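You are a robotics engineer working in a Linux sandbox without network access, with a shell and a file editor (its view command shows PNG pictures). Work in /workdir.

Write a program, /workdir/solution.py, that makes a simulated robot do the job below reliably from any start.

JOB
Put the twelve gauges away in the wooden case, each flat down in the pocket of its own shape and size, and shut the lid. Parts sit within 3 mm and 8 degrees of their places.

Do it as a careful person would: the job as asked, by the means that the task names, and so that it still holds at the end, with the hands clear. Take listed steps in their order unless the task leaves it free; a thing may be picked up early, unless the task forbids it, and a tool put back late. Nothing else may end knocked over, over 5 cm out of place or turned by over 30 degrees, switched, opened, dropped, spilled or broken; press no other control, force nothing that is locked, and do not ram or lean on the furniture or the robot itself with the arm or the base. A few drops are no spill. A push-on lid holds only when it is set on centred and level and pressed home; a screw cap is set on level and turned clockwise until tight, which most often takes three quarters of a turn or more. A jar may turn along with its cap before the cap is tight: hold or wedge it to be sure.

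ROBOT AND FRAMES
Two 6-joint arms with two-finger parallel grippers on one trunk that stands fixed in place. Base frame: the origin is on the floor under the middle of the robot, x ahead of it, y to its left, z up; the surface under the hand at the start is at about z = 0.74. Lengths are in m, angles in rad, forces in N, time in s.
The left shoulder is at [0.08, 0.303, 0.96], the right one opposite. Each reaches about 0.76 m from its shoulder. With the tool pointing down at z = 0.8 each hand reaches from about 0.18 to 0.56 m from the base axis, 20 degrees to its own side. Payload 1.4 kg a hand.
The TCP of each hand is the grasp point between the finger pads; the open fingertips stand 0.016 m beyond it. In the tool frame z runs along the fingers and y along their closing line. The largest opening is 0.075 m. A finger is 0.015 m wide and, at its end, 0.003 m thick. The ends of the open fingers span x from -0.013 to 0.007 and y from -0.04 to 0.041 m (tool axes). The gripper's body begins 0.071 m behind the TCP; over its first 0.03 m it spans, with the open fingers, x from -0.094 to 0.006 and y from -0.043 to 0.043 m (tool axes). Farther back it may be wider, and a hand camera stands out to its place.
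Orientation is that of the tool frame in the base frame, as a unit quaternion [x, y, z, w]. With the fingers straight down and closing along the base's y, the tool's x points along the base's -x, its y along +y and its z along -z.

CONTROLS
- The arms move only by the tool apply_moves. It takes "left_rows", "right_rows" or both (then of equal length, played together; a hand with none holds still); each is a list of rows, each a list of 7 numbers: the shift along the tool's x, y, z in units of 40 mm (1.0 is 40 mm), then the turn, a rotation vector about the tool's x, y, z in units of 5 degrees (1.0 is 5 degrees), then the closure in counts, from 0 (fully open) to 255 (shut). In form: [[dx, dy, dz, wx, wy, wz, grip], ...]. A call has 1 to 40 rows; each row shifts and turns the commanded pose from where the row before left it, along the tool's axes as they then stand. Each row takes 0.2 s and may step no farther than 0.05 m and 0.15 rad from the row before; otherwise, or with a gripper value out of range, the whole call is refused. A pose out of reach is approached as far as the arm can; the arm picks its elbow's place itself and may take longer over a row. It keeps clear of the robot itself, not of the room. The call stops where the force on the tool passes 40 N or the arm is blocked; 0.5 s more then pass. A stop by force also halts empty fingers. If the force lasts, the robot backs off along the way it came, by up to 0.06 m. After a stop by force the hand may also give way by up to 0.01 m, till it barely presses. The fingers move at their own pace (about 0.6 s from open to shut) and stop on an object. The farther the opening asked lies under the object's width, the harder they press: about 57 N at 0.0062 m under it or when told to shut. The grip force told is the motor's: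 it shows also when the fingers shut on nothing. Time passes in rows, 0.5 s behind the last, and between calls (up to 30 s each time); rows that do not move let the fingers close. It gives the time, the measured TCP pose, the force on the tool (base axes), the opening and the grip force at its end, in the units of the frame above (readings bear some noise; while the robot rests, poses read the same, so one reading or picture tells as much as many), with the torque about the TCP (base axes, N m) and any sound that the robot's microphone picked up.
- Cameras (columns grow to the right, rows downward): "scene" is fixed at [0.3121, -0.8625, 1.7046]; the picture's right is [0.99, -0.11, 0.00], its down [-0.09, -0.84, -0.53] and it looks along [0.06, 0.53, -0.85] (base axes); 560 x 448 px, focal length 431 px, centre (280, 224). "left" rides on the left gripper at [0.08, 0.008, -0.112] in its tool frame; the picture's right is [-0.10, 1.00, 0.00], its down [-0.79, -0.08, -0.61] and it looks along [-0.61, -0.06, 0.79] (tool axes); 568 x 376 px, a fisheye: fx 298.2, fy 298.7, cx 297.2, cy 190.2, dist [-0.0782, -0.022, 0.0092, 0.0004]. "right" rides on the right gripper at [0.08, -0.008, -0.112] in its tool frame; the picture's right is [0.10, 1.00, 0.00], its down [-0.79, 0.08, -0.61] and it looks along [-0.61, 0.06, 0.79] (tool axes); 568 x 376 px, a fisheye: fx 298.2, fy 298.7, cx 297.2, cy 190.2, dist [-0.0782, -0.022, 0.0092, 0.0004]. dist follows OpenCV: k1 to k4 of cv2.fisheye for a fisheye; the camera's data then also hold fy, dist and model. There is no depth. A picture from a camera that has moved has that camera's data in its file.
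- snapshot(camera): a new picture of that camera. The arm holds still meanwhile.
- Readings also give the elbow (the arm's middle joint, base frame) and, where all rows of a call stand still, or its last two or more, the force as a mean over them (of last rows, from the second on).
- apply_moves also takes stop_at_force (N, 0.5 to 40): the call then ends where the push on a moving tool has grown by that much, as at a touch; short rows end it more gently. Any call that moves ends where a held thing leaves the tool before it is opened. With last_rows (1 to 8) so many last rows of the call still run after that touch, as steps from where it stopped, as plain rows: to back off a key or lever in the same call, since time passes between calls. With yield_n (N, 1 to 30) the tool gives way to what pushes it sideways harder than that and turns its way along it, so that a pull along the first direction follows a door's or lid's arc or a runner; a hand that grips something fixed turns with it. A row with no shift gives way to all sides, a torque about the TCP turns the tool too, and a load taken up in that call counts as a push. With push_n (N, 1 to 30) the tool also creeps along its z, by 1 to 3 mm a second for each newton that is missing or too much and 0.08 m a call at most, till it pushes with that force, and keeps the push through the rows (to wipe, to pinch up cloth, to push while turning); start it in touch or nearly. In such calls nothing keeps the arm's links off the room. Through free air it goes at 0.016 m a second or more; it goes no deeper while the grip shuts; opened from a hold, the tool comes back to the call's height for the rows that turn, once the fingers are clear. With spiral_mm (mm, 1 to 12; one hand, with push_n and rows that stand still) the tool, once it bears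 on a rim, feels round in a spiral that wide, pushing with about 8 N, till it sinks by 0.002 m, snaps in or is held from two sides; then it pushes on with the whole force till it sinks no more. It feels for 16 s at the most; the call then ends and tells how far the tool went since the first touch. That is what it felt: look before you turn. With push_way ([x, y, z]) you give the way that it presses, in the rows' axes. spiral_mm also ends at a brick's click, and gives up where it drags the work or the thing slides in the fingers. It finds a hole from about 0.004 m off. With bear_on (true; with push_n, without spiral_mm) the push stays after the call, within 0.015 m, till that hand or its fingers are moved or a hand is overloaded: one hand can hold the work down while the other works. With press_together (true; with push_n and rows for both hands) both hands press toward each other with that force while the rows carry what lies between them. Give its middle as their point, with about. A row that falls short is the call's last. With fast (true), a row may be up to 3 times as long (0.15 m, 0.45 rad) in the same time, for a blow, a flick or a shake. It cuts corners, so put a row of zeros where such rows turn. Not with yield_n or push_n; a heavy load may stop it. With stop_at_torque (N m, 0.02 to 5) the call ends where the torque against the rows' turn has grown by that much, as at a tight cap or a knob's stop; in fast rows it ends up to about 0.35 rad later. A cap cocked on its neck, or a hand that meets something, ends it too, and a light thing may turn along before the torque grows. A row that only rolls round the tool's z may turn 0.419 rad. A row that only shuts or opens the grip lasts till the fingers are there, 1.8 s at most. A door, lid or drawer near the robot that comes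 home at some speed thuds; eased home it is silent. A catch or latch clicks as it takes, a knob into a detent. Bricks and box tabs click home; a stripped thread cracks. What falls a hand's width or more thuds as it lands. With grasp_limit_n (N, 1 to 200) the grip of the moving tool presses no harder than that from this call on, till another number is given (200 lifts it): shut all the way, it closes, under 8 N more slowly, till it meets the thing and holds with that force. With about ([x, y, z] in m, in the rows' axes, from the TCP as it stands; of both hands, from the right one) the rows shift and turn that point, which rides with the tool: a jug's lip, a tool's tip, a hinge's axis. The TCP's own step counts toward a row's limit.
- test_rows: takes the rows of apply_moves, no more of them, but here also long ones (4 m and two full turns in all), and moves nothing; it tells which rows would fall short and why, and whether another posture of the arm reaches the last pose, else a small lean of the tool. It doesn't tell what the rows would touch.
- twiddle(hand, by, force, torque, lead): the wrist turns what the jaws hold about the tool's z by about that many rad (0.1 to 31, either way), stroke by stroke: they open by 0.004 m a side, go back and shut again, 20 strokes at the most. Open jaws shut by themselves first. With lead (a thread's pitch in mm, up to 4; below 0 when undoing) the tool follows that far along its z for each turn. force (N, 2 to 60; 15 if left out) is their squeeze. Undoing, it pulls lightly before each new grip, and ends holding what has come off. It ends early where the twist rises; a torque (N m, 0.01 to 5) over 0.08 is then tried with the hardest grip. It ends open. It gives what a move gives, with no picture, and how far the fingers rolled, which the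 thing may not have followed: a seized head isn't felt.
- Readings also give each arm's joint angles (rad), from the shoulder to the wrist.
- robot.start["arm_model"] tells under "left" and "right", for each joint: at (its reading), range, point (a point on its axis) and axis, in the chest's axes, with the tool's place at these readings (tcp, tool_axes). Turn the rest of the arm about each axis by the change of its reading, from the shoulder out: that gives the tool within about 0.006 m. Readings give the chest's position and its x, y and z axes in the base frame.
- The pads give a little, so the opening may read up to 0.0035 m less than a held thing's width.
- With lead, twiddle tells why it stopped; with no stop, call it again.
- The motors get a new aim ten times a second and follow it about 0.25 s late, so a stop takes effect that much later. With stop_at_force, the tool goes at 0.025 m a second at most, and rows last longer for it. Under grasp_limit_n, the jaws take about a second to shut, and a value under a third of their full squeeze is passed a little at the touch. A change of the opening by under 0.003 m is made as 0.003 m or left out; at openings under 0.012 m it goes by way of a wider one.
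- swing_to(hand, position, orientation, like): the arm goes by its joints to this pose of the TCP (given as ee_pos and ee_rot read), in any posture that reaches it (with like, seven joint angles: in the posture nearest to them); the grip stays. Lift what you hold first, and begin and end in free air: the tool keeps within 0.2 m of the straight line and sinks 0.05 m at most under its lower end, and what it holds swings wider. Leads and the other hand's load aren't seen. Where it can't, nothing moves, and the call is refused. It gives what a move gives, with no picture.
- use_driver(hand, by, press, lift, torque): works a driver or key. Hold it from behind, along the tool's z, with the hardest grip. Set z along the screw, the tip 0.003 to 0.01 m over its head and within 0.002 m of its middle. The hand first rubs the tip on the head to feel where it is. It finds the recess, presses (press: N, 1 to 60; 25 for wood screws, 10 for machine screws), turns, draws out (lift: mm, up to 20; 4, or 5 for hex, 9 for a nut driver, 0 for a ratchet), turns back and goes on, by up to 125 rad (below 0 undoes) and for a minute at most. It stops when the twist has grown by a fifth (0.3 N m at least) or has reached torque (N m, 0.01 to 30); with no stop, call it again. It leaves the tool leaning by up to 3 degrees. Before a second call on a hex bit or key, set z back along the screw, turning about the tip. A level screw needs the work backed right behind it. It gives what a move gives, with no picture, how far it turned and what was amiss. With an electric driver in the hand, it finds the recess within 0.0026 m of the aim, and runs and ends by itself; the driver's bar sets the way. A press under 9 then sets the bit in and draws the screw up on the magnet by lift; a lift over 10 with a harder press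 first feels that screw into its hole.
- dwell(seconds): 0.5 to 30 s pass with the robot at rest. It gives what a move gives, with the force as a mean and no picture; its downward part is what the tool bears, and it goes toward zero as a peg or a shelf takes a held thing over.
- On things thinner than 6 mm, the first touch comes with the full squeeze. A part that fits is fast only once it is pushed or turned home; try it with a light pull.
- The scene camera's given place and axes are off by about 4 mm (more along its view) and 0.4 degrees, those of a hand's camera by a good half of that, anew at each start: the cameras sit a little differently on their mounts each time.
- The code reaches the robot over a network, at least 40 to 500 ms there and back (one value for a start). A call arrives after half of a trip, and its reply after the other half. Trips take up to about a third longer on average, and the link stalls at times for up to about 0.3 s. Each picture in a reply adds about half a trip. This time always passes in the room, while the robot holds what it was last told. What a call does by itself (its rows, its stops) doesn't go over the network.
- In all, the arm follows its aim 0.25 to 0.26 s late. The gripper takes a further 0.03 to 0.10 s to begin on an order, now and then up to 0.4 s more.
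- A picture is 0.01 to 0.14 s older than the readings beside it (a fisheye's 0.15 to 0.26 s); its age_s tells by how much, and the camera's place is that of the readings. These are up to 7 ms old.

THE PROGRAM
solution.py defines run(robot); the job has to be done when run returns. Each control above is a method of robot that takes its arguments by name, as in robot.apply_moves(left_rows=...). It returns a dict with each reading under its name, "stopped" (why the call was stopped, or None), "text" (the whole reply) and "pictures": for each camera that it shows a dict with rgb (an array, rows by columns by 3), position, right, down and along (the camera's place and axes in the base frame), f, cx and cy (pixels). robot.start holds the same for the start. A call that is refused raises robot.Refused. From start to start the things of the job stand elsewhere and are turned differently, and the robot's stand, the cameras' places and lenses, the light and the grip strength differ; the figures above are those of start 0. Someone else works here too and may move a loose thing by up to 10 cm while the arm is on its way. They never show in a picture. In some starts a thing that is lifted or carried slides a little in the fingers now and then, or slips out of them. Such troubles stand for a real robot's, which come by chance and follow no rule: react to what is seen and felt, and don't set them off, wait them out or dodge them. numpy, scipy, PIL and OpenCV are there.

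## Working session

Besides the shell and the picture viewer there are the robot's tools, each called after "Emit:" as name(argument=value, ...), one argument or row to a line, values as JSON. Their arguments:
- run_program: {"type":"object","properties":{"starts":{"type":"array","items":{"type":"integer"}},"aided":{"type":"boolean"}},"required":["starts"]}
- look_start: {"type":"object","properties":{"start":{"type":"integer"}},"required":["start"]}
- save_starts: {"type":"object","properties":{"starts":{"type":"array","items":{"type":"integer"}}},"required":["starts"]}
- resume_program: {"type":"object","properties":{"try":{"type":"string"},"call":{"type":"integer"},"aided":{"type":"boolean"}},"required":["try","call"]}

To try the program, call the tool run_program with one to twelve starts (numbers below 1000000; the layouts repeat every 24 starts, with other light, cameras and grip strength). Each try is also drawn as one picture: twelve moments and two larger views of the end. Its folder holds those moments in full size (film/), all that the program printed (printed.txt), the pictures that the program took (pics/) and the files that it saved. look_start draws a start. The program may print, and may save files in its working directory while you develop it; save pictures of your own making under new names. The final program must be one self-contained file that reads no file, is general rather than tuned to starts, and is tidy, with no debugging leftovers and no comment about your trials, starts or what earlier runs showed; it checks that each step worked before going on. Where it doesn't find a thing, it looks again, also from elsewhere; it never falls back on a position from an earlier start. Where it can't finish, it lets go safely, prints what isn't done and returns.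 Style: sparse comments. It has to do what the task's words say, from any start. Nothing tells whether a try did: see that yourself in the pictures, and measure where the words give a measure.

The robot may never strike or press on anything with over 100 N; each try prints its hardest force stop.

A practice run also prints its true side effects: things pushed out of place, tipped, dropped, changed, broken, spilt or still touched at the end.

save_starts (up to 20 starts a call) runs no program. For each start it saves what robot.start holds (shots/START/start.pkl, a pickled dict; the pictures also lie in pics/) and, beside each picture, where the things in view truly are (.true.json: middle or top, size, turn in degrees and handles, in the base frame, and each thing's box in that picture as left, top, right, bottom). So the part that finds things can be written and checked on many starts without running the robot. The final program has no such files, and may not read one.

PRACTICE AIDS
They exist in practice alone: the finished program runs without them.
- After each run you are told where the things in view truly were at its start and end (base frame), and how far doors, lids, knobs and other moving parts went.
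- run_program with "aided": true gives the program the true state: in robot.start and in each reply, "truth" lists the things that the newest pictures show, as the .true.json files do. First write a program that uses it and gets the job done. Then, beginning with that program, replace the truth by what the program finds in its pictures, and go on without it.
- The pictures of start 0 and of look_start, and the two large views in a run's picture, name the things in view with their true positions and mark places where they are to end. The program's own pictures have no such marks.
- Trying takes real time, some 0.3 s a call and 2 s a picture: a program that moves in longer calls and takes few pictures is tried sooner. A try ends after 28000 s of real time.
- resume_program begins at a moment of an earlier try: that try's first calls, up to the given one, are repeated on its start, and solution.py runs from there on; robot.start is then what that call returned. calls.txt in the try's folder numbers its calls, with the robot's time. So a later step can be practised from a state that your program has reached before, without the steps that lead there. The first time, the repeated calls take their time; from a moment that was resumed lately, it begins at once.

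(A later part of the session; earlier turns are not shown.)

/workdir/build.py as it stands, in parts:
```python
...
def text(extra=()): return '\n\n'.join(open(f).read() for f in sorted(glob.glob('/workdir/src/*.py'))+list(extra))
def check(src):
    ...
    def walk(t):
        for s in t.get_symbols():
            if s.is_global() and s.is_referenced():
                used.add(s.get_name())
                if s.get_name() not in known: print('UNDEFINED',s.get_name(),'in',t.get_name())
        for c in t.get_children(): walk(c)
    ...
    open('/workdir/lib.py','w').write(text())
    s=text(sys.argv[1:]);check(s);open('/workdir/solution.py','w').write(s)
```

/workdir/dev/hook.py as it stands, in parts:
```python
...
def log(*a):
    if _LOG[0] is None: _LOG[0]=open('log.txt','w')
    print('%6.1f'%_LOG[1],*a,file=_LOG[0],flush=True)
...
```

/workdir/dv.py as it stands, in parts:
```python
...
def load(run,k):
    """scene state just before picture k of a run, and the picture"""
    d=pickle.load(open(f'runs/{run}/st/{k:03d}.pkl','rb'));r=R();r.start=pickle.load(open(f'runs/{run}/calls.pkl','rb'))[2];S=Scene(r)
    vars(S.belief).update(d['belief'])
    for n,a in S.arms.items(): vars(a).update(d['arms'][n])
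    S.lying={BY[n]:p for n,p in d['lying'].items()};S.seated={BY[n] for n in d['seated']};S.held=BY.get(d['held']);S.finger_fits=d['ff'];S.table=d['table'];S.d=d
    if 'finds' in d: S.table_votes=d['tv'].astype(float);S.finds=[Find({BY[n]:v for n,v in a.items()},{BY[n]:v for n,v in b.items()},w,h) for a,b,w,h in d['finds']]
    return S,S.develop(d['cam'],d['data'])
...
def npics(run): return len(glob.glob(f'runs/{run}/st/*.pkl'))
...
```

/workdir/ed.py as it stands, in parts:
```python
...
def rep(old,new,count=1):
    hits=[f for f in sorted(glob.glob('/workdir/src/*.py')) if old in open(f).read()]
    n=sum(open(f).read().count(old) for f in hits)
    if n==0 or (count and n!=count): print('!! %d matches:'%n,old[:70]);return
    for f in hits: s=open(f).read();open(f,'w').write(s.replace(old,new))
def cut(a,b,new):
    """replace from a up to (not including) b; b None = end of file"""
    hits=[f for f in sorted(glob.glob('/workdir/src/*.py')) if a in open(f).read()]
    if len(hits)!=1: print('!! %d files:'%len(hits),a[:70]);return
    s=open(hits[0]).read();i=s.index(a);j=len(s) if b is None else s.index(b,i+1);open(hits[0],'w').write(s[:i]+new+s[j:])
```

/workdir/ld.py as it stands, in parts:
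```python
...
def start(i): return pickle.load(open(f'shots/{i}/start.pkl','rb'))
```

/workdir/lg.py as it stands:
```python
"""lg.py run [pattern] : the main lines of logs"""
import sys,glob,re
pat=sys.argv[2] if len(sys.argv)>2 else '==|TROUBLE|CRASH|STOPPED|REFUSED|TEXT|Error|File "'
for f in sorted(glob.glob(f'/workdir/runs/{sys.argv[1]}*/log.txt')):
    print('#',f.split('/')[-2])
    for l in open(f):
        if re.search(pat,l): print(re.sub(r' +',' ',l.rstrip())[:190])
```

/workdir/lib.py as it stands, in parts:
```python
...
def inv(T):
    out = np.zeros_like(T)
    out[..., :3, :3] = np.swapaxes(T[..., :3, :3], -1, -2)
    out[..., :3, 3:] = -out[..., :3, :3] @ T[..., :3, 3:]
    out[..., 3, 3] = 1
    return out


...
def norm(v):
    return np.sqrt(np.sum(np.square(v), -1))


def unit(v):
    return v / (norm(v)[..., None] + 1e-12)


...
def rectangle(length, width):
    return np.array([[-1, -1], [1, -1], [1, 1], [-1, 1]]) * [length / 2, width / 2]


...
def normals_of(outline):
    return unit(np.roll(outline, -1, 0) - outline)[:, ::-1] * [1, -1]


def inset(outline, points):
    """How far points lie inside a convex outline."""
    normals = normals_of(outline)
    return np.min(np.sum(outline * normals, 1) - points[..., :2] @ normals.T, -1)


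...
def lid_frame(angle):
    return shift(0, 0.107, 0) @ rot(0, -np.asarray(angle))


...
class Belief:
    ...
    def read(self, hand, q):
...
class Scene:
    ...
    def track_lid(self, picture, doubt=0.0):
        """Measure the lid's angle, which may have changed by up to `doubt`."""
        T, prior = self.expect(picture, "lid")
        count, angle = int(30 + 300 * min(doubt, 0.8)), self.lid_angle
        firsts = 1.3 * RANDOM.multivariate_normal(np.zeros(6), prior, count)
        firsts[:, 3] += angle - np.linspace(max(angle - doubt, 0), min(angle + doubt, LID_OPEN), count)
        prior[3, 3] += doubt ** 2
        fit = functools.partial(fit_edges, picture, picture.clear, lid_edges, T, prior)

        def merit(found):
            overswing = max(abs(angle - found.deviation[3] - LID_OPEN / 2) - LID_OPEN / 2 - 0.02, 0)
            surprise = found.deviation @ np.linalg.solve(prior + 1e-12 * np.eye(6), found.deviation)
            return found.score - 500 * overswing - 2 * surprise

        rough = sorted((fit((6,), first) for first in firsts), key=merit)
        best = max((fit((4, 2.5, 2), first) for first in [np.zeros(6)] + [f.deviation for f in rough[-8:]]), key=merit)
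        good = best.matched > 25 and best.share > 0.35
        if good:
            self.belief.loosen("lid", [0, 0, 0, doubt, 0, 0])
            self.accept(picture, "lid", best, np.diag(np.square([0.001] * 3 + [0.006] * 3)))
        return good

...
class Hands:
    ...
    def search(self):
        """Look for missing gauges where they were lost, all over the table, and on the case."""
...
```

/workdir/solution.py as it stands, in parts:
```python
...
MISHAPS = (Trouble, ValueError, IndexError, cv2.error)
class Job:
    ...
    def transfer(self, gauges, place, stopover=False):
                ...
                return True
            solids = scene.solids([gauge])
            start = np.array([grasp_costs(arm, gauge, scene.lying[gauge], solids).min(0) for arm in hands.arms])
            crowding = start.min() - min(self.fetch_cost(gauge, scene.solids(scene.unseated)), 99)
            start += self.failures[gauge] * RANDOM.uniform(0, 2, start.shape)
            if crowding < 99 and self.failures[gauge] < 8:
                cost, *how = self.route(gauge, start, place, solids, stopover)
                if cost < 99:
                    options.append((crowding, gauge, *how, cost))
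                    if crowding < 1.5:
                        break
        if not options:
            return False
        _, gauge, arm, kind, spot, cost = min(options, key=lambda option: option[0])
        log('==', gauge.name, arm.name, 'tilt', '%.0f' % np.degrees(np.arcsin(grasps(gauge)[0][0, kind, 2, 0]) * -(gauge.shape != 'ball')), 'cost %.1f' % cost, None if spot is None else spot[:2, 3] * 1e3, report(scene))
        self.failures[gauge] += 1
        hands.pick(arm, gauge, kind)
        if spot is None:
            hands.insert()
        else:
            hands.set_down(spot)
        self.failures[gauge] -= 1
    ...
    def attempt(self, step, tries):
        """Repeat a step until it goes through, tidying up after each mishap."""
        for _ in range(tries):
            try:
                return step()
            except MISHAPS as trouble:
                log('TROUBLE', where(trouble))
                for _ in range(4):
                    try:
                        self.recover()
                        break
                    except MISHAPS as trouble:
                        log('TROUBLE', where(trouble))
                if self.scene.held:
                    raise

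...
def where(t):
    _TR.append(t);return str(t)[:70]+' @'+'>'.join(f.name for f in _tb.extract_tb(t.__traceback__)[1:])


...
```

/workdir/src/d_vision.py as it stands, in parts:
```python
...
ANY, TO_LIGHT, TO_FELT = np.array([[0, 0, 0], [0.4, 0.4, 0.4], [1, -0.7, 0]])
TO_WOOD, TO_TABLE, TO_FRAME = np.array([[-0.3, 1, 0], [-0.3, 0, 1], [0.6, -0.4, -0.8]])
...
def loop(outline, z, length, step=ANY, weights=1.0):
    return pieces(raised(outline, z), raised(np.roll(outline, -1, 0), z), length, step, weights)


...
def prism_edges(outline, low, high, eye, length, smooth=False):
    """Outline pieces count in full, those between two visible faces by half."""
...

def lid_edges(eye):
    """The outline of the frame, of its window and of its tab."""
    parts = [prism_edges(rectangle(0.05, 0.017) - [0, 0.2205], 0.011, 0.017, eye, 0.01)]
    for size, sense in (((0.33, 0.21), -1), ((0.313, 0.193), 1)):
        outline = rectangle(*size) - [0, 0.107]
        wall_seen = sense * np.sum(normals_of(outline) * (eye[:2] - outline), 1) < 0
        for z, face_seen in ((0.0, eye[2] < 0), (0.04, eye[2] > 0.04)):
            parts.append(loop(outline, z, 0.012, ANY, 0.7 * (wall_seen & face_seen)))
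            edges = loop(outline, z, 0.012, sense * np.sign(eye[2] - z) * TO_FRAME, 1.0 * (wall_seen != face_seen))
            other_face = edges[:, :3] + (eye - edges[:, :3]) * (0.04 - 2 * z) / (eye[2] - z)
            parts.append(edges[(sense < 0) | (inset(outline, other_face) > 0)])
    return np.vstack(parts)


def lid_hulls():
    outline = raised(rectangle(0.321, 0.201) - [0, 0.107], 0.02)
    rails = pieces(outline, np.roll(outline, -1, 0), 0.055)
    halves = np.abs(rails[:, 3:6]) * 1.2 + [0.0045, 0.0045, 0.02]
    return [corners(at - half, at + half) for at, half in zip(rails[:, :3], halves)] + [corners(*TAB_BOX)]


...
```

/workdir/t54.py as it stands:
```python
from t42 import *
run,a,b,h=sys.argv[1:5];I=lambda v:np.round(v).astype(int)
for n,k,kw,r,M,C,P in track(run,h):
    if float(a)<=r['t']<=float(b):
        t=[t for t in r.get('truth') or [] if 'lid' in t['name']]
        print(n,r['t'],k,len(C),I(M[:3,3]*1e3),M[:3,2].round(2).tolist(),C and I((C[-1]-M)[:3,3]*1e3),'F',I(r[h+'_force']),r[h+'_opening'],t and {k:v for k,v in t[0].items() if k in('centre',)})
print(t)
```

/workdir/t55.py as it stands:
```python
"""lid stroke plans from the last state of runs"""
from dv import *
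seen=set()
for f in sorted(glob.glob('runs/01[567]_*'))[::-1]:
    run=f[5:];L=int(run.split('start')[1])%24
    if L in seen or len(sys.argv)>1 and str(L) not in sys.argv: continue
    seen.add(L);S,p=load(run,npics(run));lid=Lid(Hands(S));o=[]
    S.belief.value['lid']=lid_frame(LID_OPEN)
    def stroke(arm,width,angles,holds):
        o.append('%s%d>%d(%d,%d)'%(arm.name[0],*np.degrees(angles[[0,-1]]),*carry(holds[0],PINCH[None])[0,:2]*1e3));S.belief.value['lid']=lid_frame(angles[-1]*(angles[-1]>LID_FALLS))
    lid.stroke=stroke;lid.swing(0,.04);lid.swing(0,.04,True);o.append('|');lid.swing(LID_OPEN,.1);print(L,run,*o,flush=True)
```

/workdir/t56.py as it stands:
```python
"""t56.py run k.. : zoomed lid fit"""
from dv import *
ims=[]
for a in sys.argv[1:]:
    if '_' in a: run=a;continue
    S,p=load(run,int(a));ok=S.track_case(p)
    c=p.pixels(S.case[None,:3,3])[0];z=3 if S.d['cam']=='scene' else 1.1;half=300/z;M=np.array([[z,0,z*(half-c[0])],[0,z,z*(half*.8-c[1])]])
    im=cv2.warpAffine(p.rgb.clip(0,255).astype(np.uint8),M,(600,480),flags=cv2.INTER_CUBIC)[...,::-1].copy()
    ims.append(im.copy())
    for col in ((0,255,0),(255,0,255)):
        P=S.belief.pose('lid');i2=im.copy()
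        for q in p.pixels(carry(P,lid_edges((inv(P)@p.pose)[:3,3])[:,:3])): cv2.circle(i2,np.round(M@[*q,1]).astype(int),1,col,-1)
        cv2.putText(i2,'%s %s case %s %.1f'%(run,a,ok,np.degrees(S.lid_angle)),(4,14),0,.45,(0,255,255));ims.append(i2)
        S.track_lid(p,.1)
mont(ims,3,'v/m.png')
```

View /workdir/v/m.png

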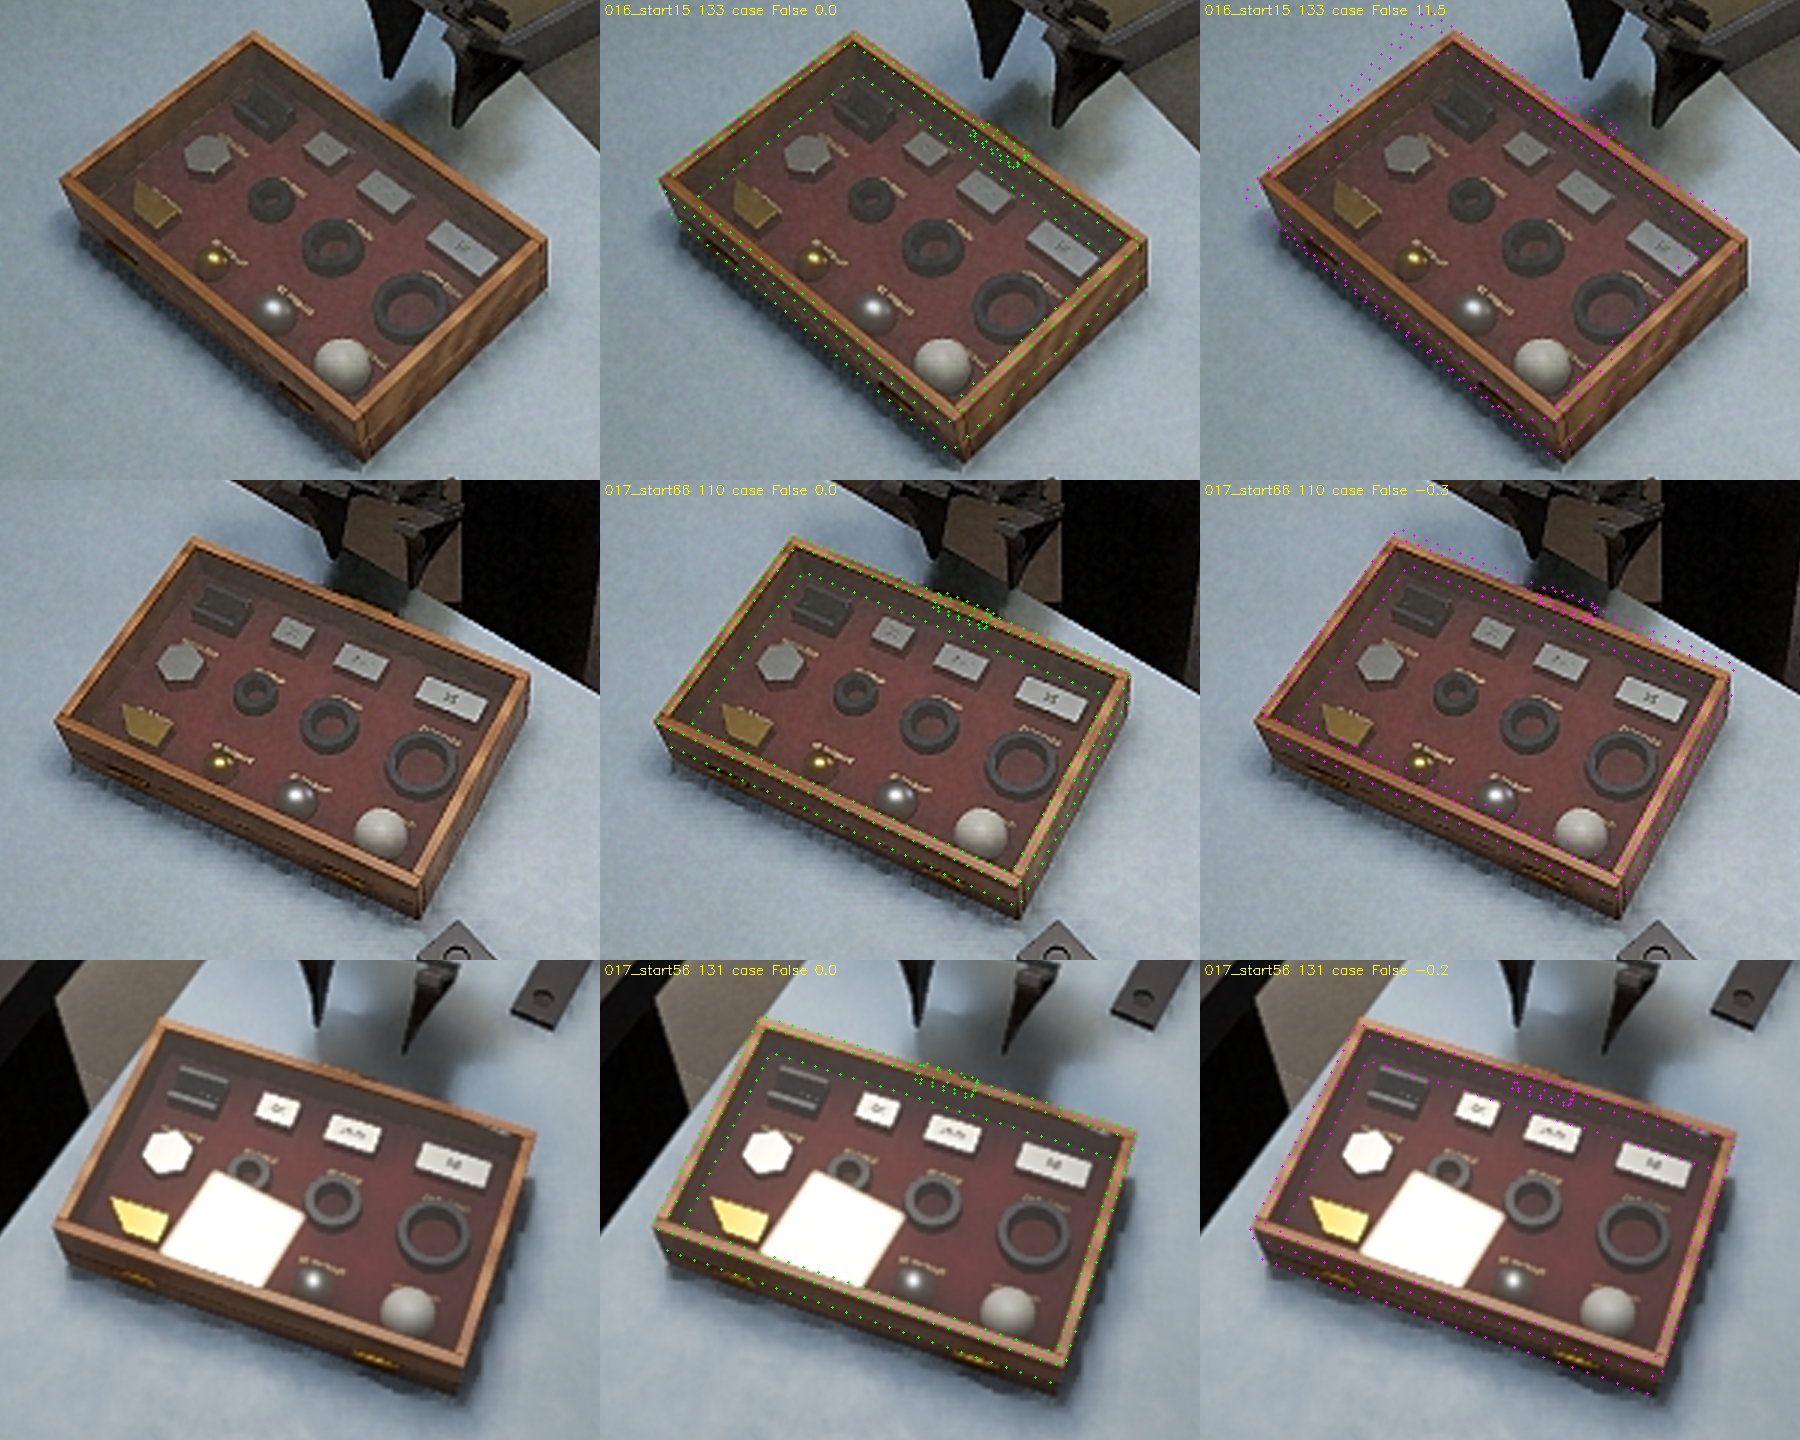

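```bash
cd /workdir && python3 - <<'E'
from ed import *
cut('def lid_edges(eye):','def lid_hulls():','''def lid_edges(eye_if_shut, eye):
    """The outline of the frame, of its window and of its tab; of a shut lid only the top stands out."""
    shut = norm(unit(eye) - unit(eye_if_shut)) < 0.05
    parts = [] if shut else [prism_edges(rectangle(0.05, 0.017) - [0, 0.2205], 0.011, 0.017, eye, 0.01)]
    for size, sense in (((0.33, 0.21), -1), ((0.313, 0.193), 1)):
        outline = rectangle(*size) - [0, 0.107]
        wall_seen = sense * np.sum(normals_of(outline) * (eye[:2] - outline), 1) < 0
        for z, face_seen in [(0.04, eye[2] > 0.04)] + ([] if shut else [(0.0, eye[2] < 0)]):
            parts.append(loop(outline, z, 0.012, ANY, 0.7 * (wall_seen & face_seen)))
            edges = loop(outline, z, 0.012, sense * np.sign(eye[2] - z) * TO_FRAME, 1.0 * (wall_seen != face_seen))
            other_face = edges[:, :3] + (eye - edges[:, :3]) * (0.04 - 2 * z) / (eye[2] - z)
            parts.append(edges[(sense < 0) | (inset(outline, other_face) > 0)])
    return np.vstack(parts)


''')
rep('''        fit = functools.partial(fit_edges, picture, picture.clear, lid_edges, T, prior)
''','''        model = functools.partial(lid_edges, (inv(self.case @ lid_frame(0)) @ picture.pose)[:3, 3])
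        fit = functools.partial(fit_edges, picture, picture.clear, model, T, prior)
''')
E
grep -n "def lid_hulls" src/d_vision.py; sed -i 's/lid_edges((inv(P)@p.pose)\[:3,3\])/lid_edges((inv(S.case@lid_frame(0))@p.pose)[:3,3],(inv(P)@p.pose)[:3,3])/' t56.py lv.py; grep -n "lid_edges" *.py | grep -v "^lib\|^solution" | cut -c1-60
python3 build.py dev/hook.py dev/r1.py; python3 t57.py | cut -c1-100; python3 t57.py wide | cut -c1-100
```

```text
229:def lid_hulls():
e1.py:77:        fit = functools.partial(fit_edges, picture,
lv.py:8:    for q in p.pixels(carry(P,lid_edges((inv(S.case@
t23.py:8:    T=S.expect(p,'lid')[0];E=lid_edges(inv(T)[:3,3]
t34.py:6:    fits=sorted((fit_edges(p,p.clear,lid_edges,T,pr
t34.py:13:    for q in p.project(carry(P,lid_edges(inv(P)[:3
t56.py:12:        for q in p.pixels(carry(P,lid_edges((inv(S
015_start2 41 first False False true -0.0 prior -0.1 post -0.1 case moved 0.0
015_start21 11 first True False true 112.0 prior 111.8 post 111.8 case moved 0.0
015_start21 21 first True False true 45.2 prior 45.4 post 45.4 case moved 0.0
015_start3 17 first False True true 112.0 prior 113.8 post 113.7 case moved 0.0
016_start15 133 scene False True true -0.0 prior 0.0 post -0.4 case moved 5.7
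016_start43 14 first True False true 46.8 prior 46.8 post 46.8 case moved 0.0
016_start45 13 first True False true 46.3 prior 46.5 post 46.5 case moved 0.0
017_start69 6 first True False true 112.0 prior 111.9 post 111.8 case moved 0.0
017_start69 15 first True False true 45.8 prior 45.5 post 45.5 case moved 0.0
scene 95 median 0.21 p90 0.49 max 1.2 unseen 0
first 100 median 0.25 p90 0.72 max 1.7 unseen 7
015_start2 41 first False False true -0.0 prior -0.1 post -0.1 case moved 0.0
015_start21 11 first True False true 112.0 prior 111.8 post 111.8 case moved 0.0
015_start21 21 first True False true 45.2 prior 45.4 post 45.4 case moved 0.0
015_start3 17 first False True true 112.0 prior 113.8 post 113.7 case moved 0.0
015_start3 173 first False True true 112.0 prior 114.3 post 113.8 case moved 0.0
015_start5 186 first True True true 44.7 prior 45.2 post 23.5 case moved 0.0
015_start5 188 scene False True true -0.0 prior 0.0 post 2.7 case moved 6.0
016_start1 6 first False False true 112.0 prior 112.0 post 112.0 case moved 0.0
016_start15 133 scene False True true -0.0 prior 0.0 post -0.4 case moved 5.7
016_start23 7 first False False true 112.0 prior 113.0 post 113.0 case moved 0.0
016_start43 14 first True False true 46.8 prior 46.8 post 46.8 case moved 0.0
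016_start45 13 first True False true 46.3 prior 46.5 post 46.5 case moved 0.0
017_start56 7 first False True true 112.0 prior 111.7 post 113.6 case moved 1.5
017_start58 83 scene False True true -0.0 prior 0.0 post -1.8 case moved 2.4
017_start68 6 first False False true 112.0 prior 112.1 post 112.1 case moved 0.0
017_start69 6 first True False true 112.0 prior 111.9 post 111.8 case moved 0.0
017_start69 15 first True False true 45.8 prior 45.5 post 45.5 case moved 0.0
scene 95 median 0.21 p90 0.60 max 2.7 unseen 0
first 100 median 0.25 p90 0.88 max 21.2 unseen 10
```

```bash
cd /workdir && python3 - <<'E'
s=open('t55.py').read()
s=s.replace("S,p=load(run,npics(run));","import re;T=open(f+'/log.txt').read();i=max(m.start() for m in re.finditer(r'== lid \\w+ \\[11',T));S,p=load(run,int(re.search(r'pic (\\d+)',T[i:])[1]));")
open('t55.py','w').write(s)
E
(python3 t55.py 10 3 11 13 & python3 t55.py 20 22 6 4; wait)
```

```text
20 017_start68 l112>45(0,-223) r45>0(0,-229) | r0>112(0,-229)
13 017_start61 r112>45(0,-223) l45>0(0,-229) | l0>112(0,-229)
11 017_start59 l112>45(-153,-150) r45>0(0,-229) | r0>112(0,-229)
6 016_start6 r112>45(153,-150) r45>0(0,-223) | r0>61(0,-223) r61>112(153,-150)
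10 017_start58 r112>45(153,-150) l45>0(0,-229) | l0>112(0,-229)
4 016_start4 r112>45(90,-197) l45>10(150,-197) |
22 015_start22 l112>45(-150,-197) r45>0(0,-229) | r0>112(0,-229)
3 017_start51 l112>45(-153,-150) r45>0(0,-229) | r0>112(0,-229)
```

```bash
cd /workdir && python3 lg.py 01[67] '== lid|short|TEXT.*(thud|left the tool|slid)|STOPPED' | grep -A3 -B0 -- '-229\|^0\|^runs' | cut -c1-130 | grep -v '^--' | head -90
```

```text
 27.0 == lid right [112. 0.] 0.05 [ 0. -229. 16.5]
 80.1 TEXT heard: thud
 81.5 short -2.4401932872042957 0.0493
 84.3 TEXT right hand out of reach, approached as far as the arm can: row 9 (row 9: the arm would meet the robot's body; short by 
 169.4 == lid right [ 0.1 112. ] 0.05 [ 0. -229. 16.5]
 208.5 short 1.2872574307611864 0.0497
 212.7 short 1.1094219892207304 0.0497
 664.6 == short gauge block left tilt -12 cost 2.5 None cpu 60 mem 139/2482 extra 0 !sr 28mm 1deg
1167.9 == lid right [112. 0.] 0.05 [ 0. -229. 16.5]
1218.2 TEXT heard: thud
1219.6 short -2.3949492352051416 0.0493
# 016_start15
 85.0 == lid left [112. 0.] 0.05 [ 0. -229. 16.5]
 136.6 TEXT heard: thud
 137.9 short -2.1293932003103375 0.0495
 140.1 TEXT left hand out of reach, approached as far as the arm can: row 6 (row 6: the arm would meet the robot's body; short by 
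 229.5 == lid left [ 0.4 112. ] 0.05 [ 0. -229. 16.5]
 288.2 short 2.3179107092998645 0.0499
 292.9 short 0.2237459538295691 0.0499
 682.0 == short gauge block left tilt -8 cost 2.3 None cpu 61 mem 140/2379 extra 1
1054.7 == lid left [112. 0.] 0.05 [ 0. -229. 16.5]
1103.0 TEXT heard: thud
1104.3 short -2.3693231184233814 0.0491
# 016_start9
 89.5 == lid right [112. 0.] 0.05 [ 0. -229. 16.5]
 149.1 TEXT heard: thud
 150.1 short -1.8788970815800945 0.0496
 327.9 == lid right [ 0.1 112. ] 0.05 [ 0. -229. 16.5]
 382.7 short 2.3905453621072787 0.0498
 386.2 STOPPED call 164 stopped in row 12 (right hand): the force on the tool passed its limit at 40 N (the readings are from afte
 651.4 == short gauge block left tilt -12 cost 2.2 None cpu 94 mem 137/2117 extra 4
1039.4 == lid left [112. 0.] 0.05 [ 0. -229. 16.5]
1088.7 TEXT heard: thud
1089.8 short -2.0036710443866976 0.0494
1090.5 TEXT left hand out of reach, approached as far as the arm can: row 1 (row 1: the arm would meet the robot's body; short by 
1100.9 == lid left [4.8 0. ] 0.05 [ 0. -229. 16.5]
1123.8 == lid right [29. 0.] 0.05 [ 0. -229. 16.5]
# 017_start55
 553.7 == short gauge block left tilt 12 cost 3.9 None cpu 41 mem 163/2258 extra 1
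 610.4 SITS short gauge block 0.87 19 [-0. 0.2 0.1 -0.1 -0. -1.8] [-1.4 -0.5 0. ]
 797.5 == lid left [111.9 0. ] 0.05 [ 0. -229. 16.5]
 847.1 short -1.4871216891153314 0.0495
 859.6 == lid left [4.7 0. ] 0.0 [ -0. -195. 58.]
 883.6 short -0.3854427985599268 0.0
 14.4 == lid right [112. 0.] 0.05 [ 0. -229. 16.5]
 64.7 TEXT heard: thud
 66.0 short -2.293543269688791 0.0492
 123.9 == lid right [ 0.1 112. ] 0.05 [ 0. -229. 16.5]
 181.1 short 3.7642827881038743 0.0495
 187.7 short 0.6970127708619535 0.0495
 645.5 == short gauge block left tilt -12 cost 2.5 None cpu 57 mem 165/2067 extra 1
 974.5 == lid right [112. 0.] 0.05 [ 0. -229. 16.5]
1020.2 STOPPED call 428 stopped in row 34 (right hand): the held thing left the tool; the commanded pose is now the measured one
1020.2 TEXT heard: thud
# 017_start60
 86.2 == lid left [112. 0.] 0.05 [ 0. -229. 16.5]
 139.8 short -2.368938416335555 0.0493
 218.7 == lid left [ 0.4 112. ] 0.05 [ 0. -229. 16.5]
 260.5 short 1.7735430037954003 0.0496
 266.1 short 0.9552906248252782 0.0496
 789.4 == short gauge block left tilt -8 cost 2.2 None cpu 63 mem 197/2077 extra 2
1090.5 == lid left [110.3 0. ] 0.05 [ 0. -229. 16.5]
1128.0 STOPPED call 465 stopped in row 1 (left hand): the held thing left the tool; the commanded pose is now the measured one
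1140.7 == lid right [56.9 0. ] 0.05 [ 0. -229. 16.5]
1186.8 short -2.3795740959731035 0.0496
# 017_start64
 74.1 == lid right [112. 0.] 0.05 [ 0. -223.5 14. ]
 21.2 == lid right [112. 0.] 0.05 [ 0. -229. 16.5]
 70.7 STOPPED call 19 stopped in row 35 (right hand): the held thing left the tool; the commanded pose is now the measured one
 70.7 TEXT heard: thud
 137.5 == lid left [ 0.1 112. ] 0.05 [ 0. -229. 16.5]
 196.2 short 0.8945586877209607 0.0495
 197.3 short 0.8945586877209607 0.0495
 619.4 == short gauge block right tilt 0 cost 3.1 None cpu 64 mem 135/2176 extra 2
 931.5 == lid right [110.9 0. ] 0.05 [ 0. -229. 16.5]
 984.0 TEXT heard: thud
 985.1 short -2.154378488481944 0.0495
# 017_start69
```

```bash
cd /workdir && sed -i "s/if k in('centre',)/if k in('now',)/; s/^print(t)//" t54.py && python3 t54.py 016_start11 1180 1226 right; python3 t54.py 017_start68 945 990 right;  python3 t54.py 017_start58 824 850 left; cat src/f_arm.py
```

```text
466 1181.4 apply_moves 0 [ 258 -375 1021] [0.3, -0.14, -0.94] [] F [1 0 0] 0.0529 {'now': 112.0}
467 1185.8 apply_moves 17 [ 562  -70 1027] [0.66, 0.08, -0.75] [ 2  3 -7] F [-9 -6 -5] 0.0749 {'now': 112.0}
468 1187.2 dwell 0 [ 562  -70 1027] [0.66, 0.08, -0.75] [] F [-8 -6 -4] 0.0749 {'now': 112.0}
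470 1192.9 apply_moves 18 [585 -71 994] [0.65, 0.08, -0.76] [ 7 -1 -7] F [-8 -2 -2] 0.0749 {'now': 112.0}
471 1194.3 dwell 0 [585 -71 994] [0.65, 0.08, -0.76] [] F [-8 -3 -2] 0.0749 {'now': 112.0}
473 1197.4 apply_moves 2 [585 -72 993] [0.65, 0.08, -0.76] [ 6  0 -6] F [-12  -6   0] 0.0497 {'now': 112.0}
474 1206.3 apply_moves 40 [368 -92 978] [0.49, 0.07, -0.87] [-10   2   3] F [7 0 0] 0.0497 {'now': 53.6}
475 1210.5 apply_moves 16 [ 282 -100  884] [0.48, 0.07, -0.87] [-8  0 -9] F [ 1 -1  3] 0.0497 {'now': 21.0}
476 1218.2 apply_moves 34 [ 257 -103  808] [0.4, 0.06, -0.92] [ 3  5 -9] F [-8 -7 12] 0.0493 {'now': -0.0}
477 1219.6 dwell 0 [ 257 -103  808] [0.4, 0.06, -0.92] [] F [-8 -6 13] 0.0493 {'now': -0.0}
478 1223.4 apply_moves 14 [ 256 -102  809] [0.4, 0.06, -0.91] [ -5  -2 -29] F [-1 -3 10] 0.0493 {'now': -0.0}
479 1224.5 swing_to 0 [ 256 -102  809] [0.4, 0.06, -0.91] [] F [-1 -1  3] 0.0493 {'now': -0.0}
435 947.0 apply_moves 18 [ 597 -108 1022] [0.71, -0.11, -0.7] [ 0  7 -7] F [ 0 -1  2] 0.0746 {'now': 112.0}
436 948.1 dwell 0 [ 598 -108 1022] [0.71, -0.11, -0.7] [] F [1 0 2] 0.0746 {'now': 112.0}
437 949.2 dwell 0 [ 598 -108 1022] [0.71, -0.11, -0.7] [] F [ 1 -1  2] 0.0746 {'now': 112.0}
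439 955.0 apply_moves 22 [ 630 -117  990] [0.69, -0.11, -0.71] [  0  -1 -11] F [-1  0  1] 0.0746 {'now': 112.0}
440 956.1 dwell 0 [ 630 -118  989] [0.69, -0.11, -0.71] [] F [-3  0  1] 0.0746 {'now': 112.0}
442 960.6 apply_moves 16 [ 629 -115  987] [0.69, -0.12, -0.72] [ -1  -1 -10] F [-2  0  1] 0.0746 {'now': 112.0}
443 961.6 dwell 0 [ 629 -116  987] [0.69, -0.12, -0.72] [] F [-1  0  0] 0.0746 {'now': 112.0}
445 963.4 apply_moves 2 [ 629 -116  987] [0.69, -0.12, -0.72] [ -1  -1 -10] F [3 4 4] 0.0495 {'now': 112.0}
446 972.0 apply_moves 40 [433 -77 984] [0.47, -0.07, -0.88] [-16   6   5] F [9 3 2] 0.0498 {'now': 58.9}
447 976.2 apply_moves 18 [334 -57 884] [0.47, -0.06, -0.88] [-12  -1 -15] F [1 0 4] 0.0498 {'now': 21.8}
448 984.0 apply_moves 36 [307 -53 806] [0.37, -0.04, -0.93] [  1   1 -11] F [-6 -3  7] 0.0495 {'now': -0.0}
449 985.1 dwell 0 [307 -53 806] [0.36, -0.04, -0.93] [] F [-6 -3  7] 0.0495 {'now': -0.0}
450 988.3 apply_moves 13 [306 -52 804] [0.39, -0.05, -0.92] [ -7  -5 -28] F [ 0  1 12] 0.0495 {'now': -0.0}
451 989.1 swing_to 0 [306 -52 804] [0.39, -0.05, -0.92] [] F [-1 -1  2] 0.0495 {'now': -0.0}
327 824.1 dwell 0 [543 164 979] [0.43, 0.06, -0.9] [] F [-5  0 -1] 0.0745 {'now': 112.0}
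329 826.8 apply_moves 2 [543 166 978] [0.43, 0.07, -0.9] [ 2  3 -9] F [-4  0  0] 0.0495 {'now': 112.0}
330 835.7 apply_moves 40 [271 142 919] [0.45, 0.08, -0.89] [-7 -6 -2] F [5 2 1] 0.0498 {'now': 34.9}
331 838.0 apply_moves 7 [243 140 875] [0.44, 0.08, -0.89] [-11   1  -6] F [2 4 3] 0.0496 {'now': 21.3}
332 845.7 apply_moves 34 [217 138 800] [0.35, 0.07, -0.93] [ 1 -3 -6] F [-8  5 12] 0.0495 {'now': -0.0}
333 847.1 dwell 0 [217 138 800] [0.35, 0.07, -0.93] [] F [-9  5 12] 0.0495 {'now': -0.0}
# ---------------------------------------------------------------- moving an arm

ROW_UNITS = np.repeat([0.04, np.radians(5)], 3)
ROW_GRAIN = np.repeat([0.0001, 0.001], 3)
FRICTION = np.array([0.006, 0.0075, 0.011, 0.0055, 0.0096, 0.007])
LOAD_FRICTION = np.array([0, 0.0015, 0, 0, 0, 0])
DROOP = np.array([0, 0.0004, 0.0006, 0, 0, 0])
STIFFNESS = np.array([80, 80, 80, 10, 10, 10])
RUN_UP = np.array([0.01, 0.015, 0.015, 0.02, 0.022, 0.02])
WRIST_LEAD = np.array([0, 0, 0, 1.0, 1.0, 1.0])
USUAL_TORQUE = gravity_torque(np.array([0, 0.7, 1.3, 0.9, 0, 0]))
MARGIN = 0.025


def joint_line(a, b, step=0.025):
    return np.linspace(a, b, int(np.max(np.abs(b - a) * [1, 1, 1, 0.6, 0.5, 0.3]) / step) + 2)


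def between(marks, values, at):
    return np.stack([np.interp(at, marks, column) for column in values.T], -1)


def effort(side, a, b):
    reach = norm(forward(side, a)[..., :3, 3] - forward(side, b)[..., :3, 3])
    return reach + 0.12 * norm(a - b)


def waypoints(side, ends, count):
    """Joint angles worth passing through: just off either end, raised above them, and at random between."""
    poses = forward(side, ends)
    exits = [move for d in (0.025, 0.05, 0.09, 0.15) for move in (up(d) @ poses, poses @ up(-d))]
    folded = np.array([PARKED[side], [0, -0.6, 1.7, 1.2, 0, 0], [0, -0.3, 1.3, 1.3, 0, 0], [0, 0.1, 0.9, 1.3, 0, 0]])
    lifted = [end + share * (folded - end) * [0, 1, 1, 1, 1, 0] for end in ends for share in (0.3, 0.6, 1)]
    mixed = ends[0] + RANDOM.uniform(-0.3, 1.3, (count, 1)).clip(0, 1) * (ends[1] - ends[0])
    mixed += RANDOM.random((count, 1)) ** 2 * (RANDOM.choice(folded, count) - mixed) * [0, 1, 1, 1, 1, 0]
    mixed += RANDOM.normal(0, 1, (count, 6)) * RANDOM.uniform(0.03, 0.4, (count, 1))
    return np.vstack([inverse(side, np.vstack(exits)), *lifted, mixed])


def find_path(space, limits, start, goal):
    """A short chain of free joint-space lines; the margin narrows only toward its two ends."""
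    side, ends = space.side, np.array([start, goal])
    places, room = forward(side, ends)[:, :3, 3], np.minimum(space.headroom(ends), MARGIN)
    room = room - 0.3 * np.abs(room) - 0.0005

    def free(a, b, margin):
        q = joint_line(a, b)
        away = np.maximum(norm(forward(side, q)[:, None, :3, 3] - places) - 0.02, 0)
        return np.all(space.headroom(q) >= np.minimum(margin, (room + 6 * margin * away).min(1)))

    if free(start, goal, MARGIN):
        return ends[1:]
    for count, margin in ((40, MARGIN), (150, MARGIN / 2), (300, MARGIN / 4)):
        nodes = np.clip(waypoints(side, ends, count), *limits)
        nodes = np.vstack([ends, nodes[space.headroom(nodes) > max(room.min(), 0.004)]])
        costs = effort(side, nodes[:, None], nodes[None]) + 0.03 + 6 * np.maximum(MARGIN - space.headroom(nodes), 0)
        checked = set()
        for _ in range(count + 100):
            before = dijkstra(costs, indices=0, return_predecessors=True)[1]
            if before[1] < 0:
                break
            chain = [1]
            while chain[0]:
                chain.insert(0, before[chain[0]])
            for a, b in sorted(zip(chain, chain[1:]), key=min):
                if (a, b) not in checked and not free(nodes[a], nodes[b], margin):
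                    costs[:, [a, b]] += 0.15
                    costs[a, b] = costs[b, a] = np.inf
                    break
                checked.add((a, b))
            else:
                return nodes[chain[1:]]
    raise Trouble("no free way for the arm")


class Arm:
    """Takes true joint angles and allows for reading errors, friction and the slow wrist."""

    def __init__(self, robot, name, belief):
        self.robot, self.name, self.side, self.belief = robot, name, SIDES[name], belief
        self.camera = name + " camera"
        self.note(robot.start)
        self.wanted, self.command = self.reading, forward(self.side, self.reading)
        self.asked_opening, self.run_up = self.opening, None

    def note(self, reply):
        T = shift(*reply[self.name + "_ee_pos"])
        T[:3, :3] = Rotation.from_quat(reply[self.name + "_ee_rot"]).as_matrix()
        self.belief.read(self.name, inverse(self.side, T))
        self.opening = reply[self.name + "_opening"]

    @property
    def reading(self):
        return self.belief.reading[self.name]

    @property
    def q(self):
        return self.belief.joints(self.name)

    @property
    def pose(self):
        return self.belief.pose(self.name)

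    @property
    def aimed(self):
        """Where the last move should have ended, by what is known now."""
        return forward(self.side, self.q + self.wanted - self.reading)

    @property
    def usual_error(self):
        value = self.belief.value
        return value[self.name, "offset"] + value[self.name, "sag"] * USUAL_TORQUE

    @property
    def limits(self):
        return JOINT_LOW + np.maximum(self.usual_error, -0.04), JOINT_HIGH + np.minimum(self.usual_error, 0.04)

    def reaches(self, q, slack=0.0):
        low, high = self.limits
        return np.all((q > low - slack) & (q < high + slack), -1)

    def solve(self, pose):
        """Joint angles for a pose; at the joints' limits the tool keeps its place and leans instead."""
        if np.ndim(pose) > 2:
            return np.array([self.solve(one) for one in pose])
        low, high = self.limits + np.outer([-1, 1], JOINT_SLACK)
        q = inverse(self.side, pose)
        if self.reaches(q, JOINT_SLACK):
            return q
        nearest = least_squares(lambda q: to_vector(inv(pose) @ forward(self.side, q)) * np.repeat([1000, 25], 3),
                                np.clip(q, low, high), bounds=(low, high), max_nfev=25)
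        if norm(nearest.fun) > 6:
            raise Trouble("out of reach")
        return nearest.x

    def send(self, commands):
        """Play commanded joint angles as rows, which the robot takes in steps of 0.1 mm."""
        commands = np.vstack([inverse(self.side, self.command), np.clip(commands, *JOINT_STOPS)])
        poses = forward(self.side, commands)
        steps = to_vector(inv(poses[:-1]) @ poses[1:])
        counts = np.maximum(norm(steps[:, :3]) / 0.048, norm(steps[:, 3:]) / 0.144).astype(int) + 1
        rows, grip = [], round(np.clip(255 * (1 - self.asked_opening / WIDE), 0, 255))
        for pose in forward(self.side, between(np.r_[0, np.cumsum(counts)], commands, np.arange(counts.sum()) + 1)):
            step = np.round(to_vector(inv(self.command) @ pose) / ROW_GRAIN) * ROW_GRAIN
            self.command = self.command @ from_vector(step)
            rows.append([*(step / ROW_UNITS).tolist(), grip])
        for first in range(0, len(rows), 40):
            reply = self.robot.apply_moves(**{self.name + "_rows": rows[first:first + 40]})
            self.note(reply)
            if reply["stopped"] or "out of reach" in reply["text"]:
                self.hold_here()
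                raise Trouble(reply["stopped"] or "out of reach")

    def settle(self):
        for _ in range(8):
            before = forward(self.side, self.reading)
            self.note(self.robot.dwell(seconds=0.5))
            log('    settle', norm((forward(self.side, self.reading) - before)[:3, 3]).round(4) * 1e3)
            if norm((forward(self.side, self.reading) - before)[:3, 3]) < 0.0005:
                return

    def hold_here(self):
        """Let the arm rest where it is, which also makes its commanded pose known."""
        self.wanted = q = self.reading
        self.command, s = forward(self.side, q), -self.side
        like = [s * q[0], q[1], 0.0, q[2], q[3], s * q[4] + np.pi / 2, s * q[5]]
        with contextlib.suppress(self.robot.Refused):
            self.note(self.robot.swing_to(
                hand=self.name, position=self.command[:3, 3].tolist(), like=[float(angle) for angle in like],
                orientation=Rotation.from_matrix(self.command[:3, :3]).as_quat().tolist()))

    def commands(self, path, pace, space=None, heading=None):
        """Commands that take the arm along a path of joint angles, gently at its ends and where space is tight."""
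        dense = np.vstack([joint_line(a, b, 0.05) for a, b in zip(path, path[1:])])
        if space:
            gaps = space.clearance(dense)
            pace = np.clip(np.minimum(gaps[:-1], gaps[1:]) / 0.07, 0.15, pace)
        poses = forward(self.side, dense)
        steps = to_vector(inv(poses[:-1]) @ poses[1:])
        lengths = np.max([norm(steps[:, :3]) / 0.042, norm(steps[:, 3:]) / 0.125,
                          np.abs(np.diff(dense, axis=0)).max(1) / 0.16], 0)
        durations = np.maximum(lengths / np.maximum(pace, 0.25), norm(steps[:, :3]) / 0.042 / pace)
        marks = np.r_[0, np.cumsum(durations + 1e-9)]
        count = int(marks[-1] + min(marks[-1], 2.5)) + 1
        speeds = np.minimum(np.minimum(np.arange(count) + 1, 0.8 * (count - np.arange(count))), 3)
        rows = between(marks, dense, np.r_[0, np.cumsum(speeds)] * marks[-1] / speeds.sum())
        moves = np.diff(rows, axis=0)
        headings = [self.belief.heading[self.name]]
        for move in moves:
            headings.append(np.where(np.abs(move) > 0.0005 / count, np.sign(move), headings[-1]))
        headings = np.array(headings[1:] if heading is None else [heading] * count)
        wanted = rows[1:] - self.belief.error(self.name, rows[1:] - self.q + self.reading, headings)
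        torques = gravity_torque(wanted)
        commands = wanted + headings * (FRICTION + LOAD_FRICTION * np.abs(torques)) - DROOP * torques
        commands += self.belief.exerted(self.name, wanted) / STIFFNESS
        self.belief.heading[self.name], self.wanted = headings[-1], wanted[-1]
        return np.vstack([commands + WRIST_LEAD * moves, commands[-1]])

    def follow(self, path, pace=1.0):
        self.send(self.commands([self.q, *path], pace))

    def slide(self, goal, pace=0.3):
        start = self.pose
        turn = to_vector(inv(start) @ goal) * [0, 0, 0, 1, 1, 1]
        self.follow(self.solve([shift(*(u * (goal - start)[:3, 3])) @ start @ from_vector(u * turn)
                                for u in np.arange(1, 7) / 6]), pace)

    def approach(self, goal, away, beyond=0.0, pace=0.03):
        """Come to a pose with a run-up on every joint, so that friction acts alike each time."""
        offsets = np.r_[1, 0.003 / norm(away), 0, -beyond / 2 / norm(away), -beyond / norm(away)]
        q = self.solve(shift(*np.outer(away, offsets)) @ goal)
        if self.run_up is None:
            self.run_up = np.where(q[2] - q[1] < -1e-4, -1, 1)
        way = self.run_up
        q[0] -= way * np.maximum(RUN_UP - way * (q[1] - q[0]), 0)
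        lifted = self.solve(shift(*unit(away) * max(unit(away) @ (away + (goal - self.pose)[:3, 3]) - 0.006, 0)) @ self.pose)
        self.send(np.vstack([self.commands([self.q, lifted, q[0]], 0.25), self.commands(q, pace, heading=way)]))

    def push_on(self, move):
        """Carry the command further, whether or not the tool has kept up with it."""
        step = self.solve(move @ self.pose) - self.solve(self.pose)
        self.wanted = self.wanted + step
        self.send(inverse(self.side, self.command) + np.outer(np.arange(1, 8).clip(0, 5) / 5, step))

    def travel(self, space, goal, pace=1.0):
        self.run_up = None
        log('    ends', space.clearance(np.array([self.q, goal])) * 1e3)
        self.send(self.commands([self.q, *find_path(space, self.limits, self.q, goal)], pace, space))

    def exert(self, force=(0, 0, 0)):
        self.belief.force[self.name] = np.array(force, float)

    def jaws(self, opening):
        self.asked_opening = min(opening, WIDE)
        for _ in range(2):
            with contextlib.suppress(Trouble):
                return self.send([inverse(self.side, self.command)] * 2)
```

```bash
cd /workdir && grep -n "log(\|where(\|report(\|true_offset\|print(" src/*.py | grep -v "np.where(" | cut -c1-150; cat > final.py <<'E'
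"""writes the clean solution.py"""
import re,ast,build
s=build.text()
s=re.sub(r'(?m)^ +log\(.*\)\n','',s.replace("""                    except MISHAPS as trouble:
                        log('TROUBLE', where(trouble))
""","""                    except MISHAPS:
                        continue
""").replace("""            except MISHAPS as trouble:
                log(""","""            except MISHAPS:
                log("""))
for a,b in (('*how, cost))','*how))'),('kind, spot, cost = min(','kind, spot = min(')):
    assert s.count(a)==1;s=s.replace(a,b)
print('unused',build.check(s));tree=ast.parse(s)
attrs={n.attr for n in ast.walk(tree) if isinstance(n,ast.Attribute) and isinstance(n.ctx,ast.Load)}
for c in ast.walk(tree):
    if isinstance(c,ast.ClassDef):
        for f in c.body:
            if isinstance(f,ast.FunctionDef) and f.name not in attrs and not f.name.startswith('__'): print('unused method',c.name,f.name)
    if isinstance(c,ast.Attribute) and isinstance(c.ctx,ast.Store) and c.attr not in attrs: print('unused attr',c.attr)
    if isinstance(c,ast.FunctionDef):
        st={n.id for n in ast.walk(c) if isinstance(n,ast.Name) and isinstance(n.ctx,ast.Store)}|{a.arg for a in c.args.args};ld={n.id for n in ast.walk(c) if isinstance(n,ast.Name) and isinstance(n.ctx,ast.Load)}
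        if st-ld-{'_','self'}: print('unused local',c.name,st-ld-{'_','self'})
L=s.split('\n');print(len(L),'lines; long:',[(i+1,len(l)) for i,l in enumerate(L) if len(l)>120])
open('solution.py','w').write(s)
E
python3 final.py
```

```text
src/e_scene.py:233:        log('  SITS', gauge.name, '%.2f %d' % (fit.share, fit.visible), fit.deviation * 1e3, true_offset(gauge, gauge.seat))
src/e_scene.py:263:            log('    seek %.2f %.2f %.5f' % (fit.share, match.share, match.score), match.pose[2, :3], gauge.middle(match.pose) * 1e
src/f_arm.py:158:            log('    settle', norm((forward(self.side, self.reading) - before)[:3, 3]).round(4) * 1e3)
src/f_arm.py:227:        log('    ends', space.clearance(np.array([self.q, goal])) * 1e3)
src/g_handling.py:131:            log('== seek', gauge.name, pose is not None and (pose[2, 2].round(2), true_offset(gauge, inv(scene.case) @ shift(*ga
src/g_handling.py:190:            log('  miss', miss * 1e3)
src/g_handling.py:224:        log('  grip', (arm.opening - width) * 1e3)
src/g_handling.py:279:        log('  set down', to_vector(inv(spot) @ self.belief.pose("gauge")) * 1e3, (arm.pose - arm.aimed)[2, 3] * 1e3)
src/g_handling.py:322:        log('== turn over', gauge.name, top, axis, landing, hold, costs.min())
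src/g_handling.py:334:            log('  rehearsal', to_vector(inv(scene.case @ seat @ up(gauge.depth + 0.006)) @ self.belief.pose("gauge")) * 1e3)
src/g_handling.py:351:            log('    pushed', (self.belief.pose("gauge")[2, 3] - np.array([height, floor])) * 1e3)
src/g_handling.py:375:            log('  down', attempt, miss * 1e3, true_offset(gauge, seat), propped, '%.2f' % (sunk.sum() / odds.sum()), skid @ pla
src/h_case.py:70:            log('  short', np.degrees(further), arm.opening)
src/h_case.py:77:        log('== lid', arm.name, np.degrees(angles[[0, -1]]), width, carry(holds[0], PINCH[None])[0] * 1e3)
src/h_case.py:226:            log('  drag', index, force, (tools[index] - arm.pose)[:3, 3] * 1e3, to_vector(inv(tools[index]) @ arm.pose)[3:] * 1e3, a
src/h_case.py:237:        log('== slide', arm.name, carry(hold, PINCH[None])[0] * 1e3, '%.0f' % np.degrees(lean_of(hold)), len(path), 'expect', to_vec
src/h_case.py:259:        log('  moved', to_vector(inv(start) @ scene.case)[[0, 1, 5]] * 1e3)
src/i_job.py:153:        log('==', gauge.name, arm.name, 'tilt', '%.0f' % np.degrees(np.arcsin(grasps(gauge)[0][0, kind, 2, 0]) * -(gauge.shape != 'ba
src/i_job.py:190:        log('== prepare', to_vector(offset)[[0, 1, 5]] * 1e3, report(scene))
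src/i_job.py:238:                log('TROUBLE', where(trouble))
src/i_job.py:244:                        log('TROUBLE', where(trouble))
src/i_job.py:269:            log('== far', [gauge.name for gauge in far])
src/i_job.py:311:        print("Giving up:", trouble)
src/i_job.py:315:    print("Not done: " + "; ".join(undone) if undone else "All twelve gauges are in their pockets and the lid is shut.")
unused {'run', 'TO_FELT'}
2570 lines; long: [(919, 122), (1217, 121), (1232, 121), (1240, 123), (1252, 124), (1319, 126), (1592, 125), (1638, 125), (1663, 147), (1840, 122), (1924, 122), (1947, 121), (1982, 121), (2305, 121), (2358, 124)]
```

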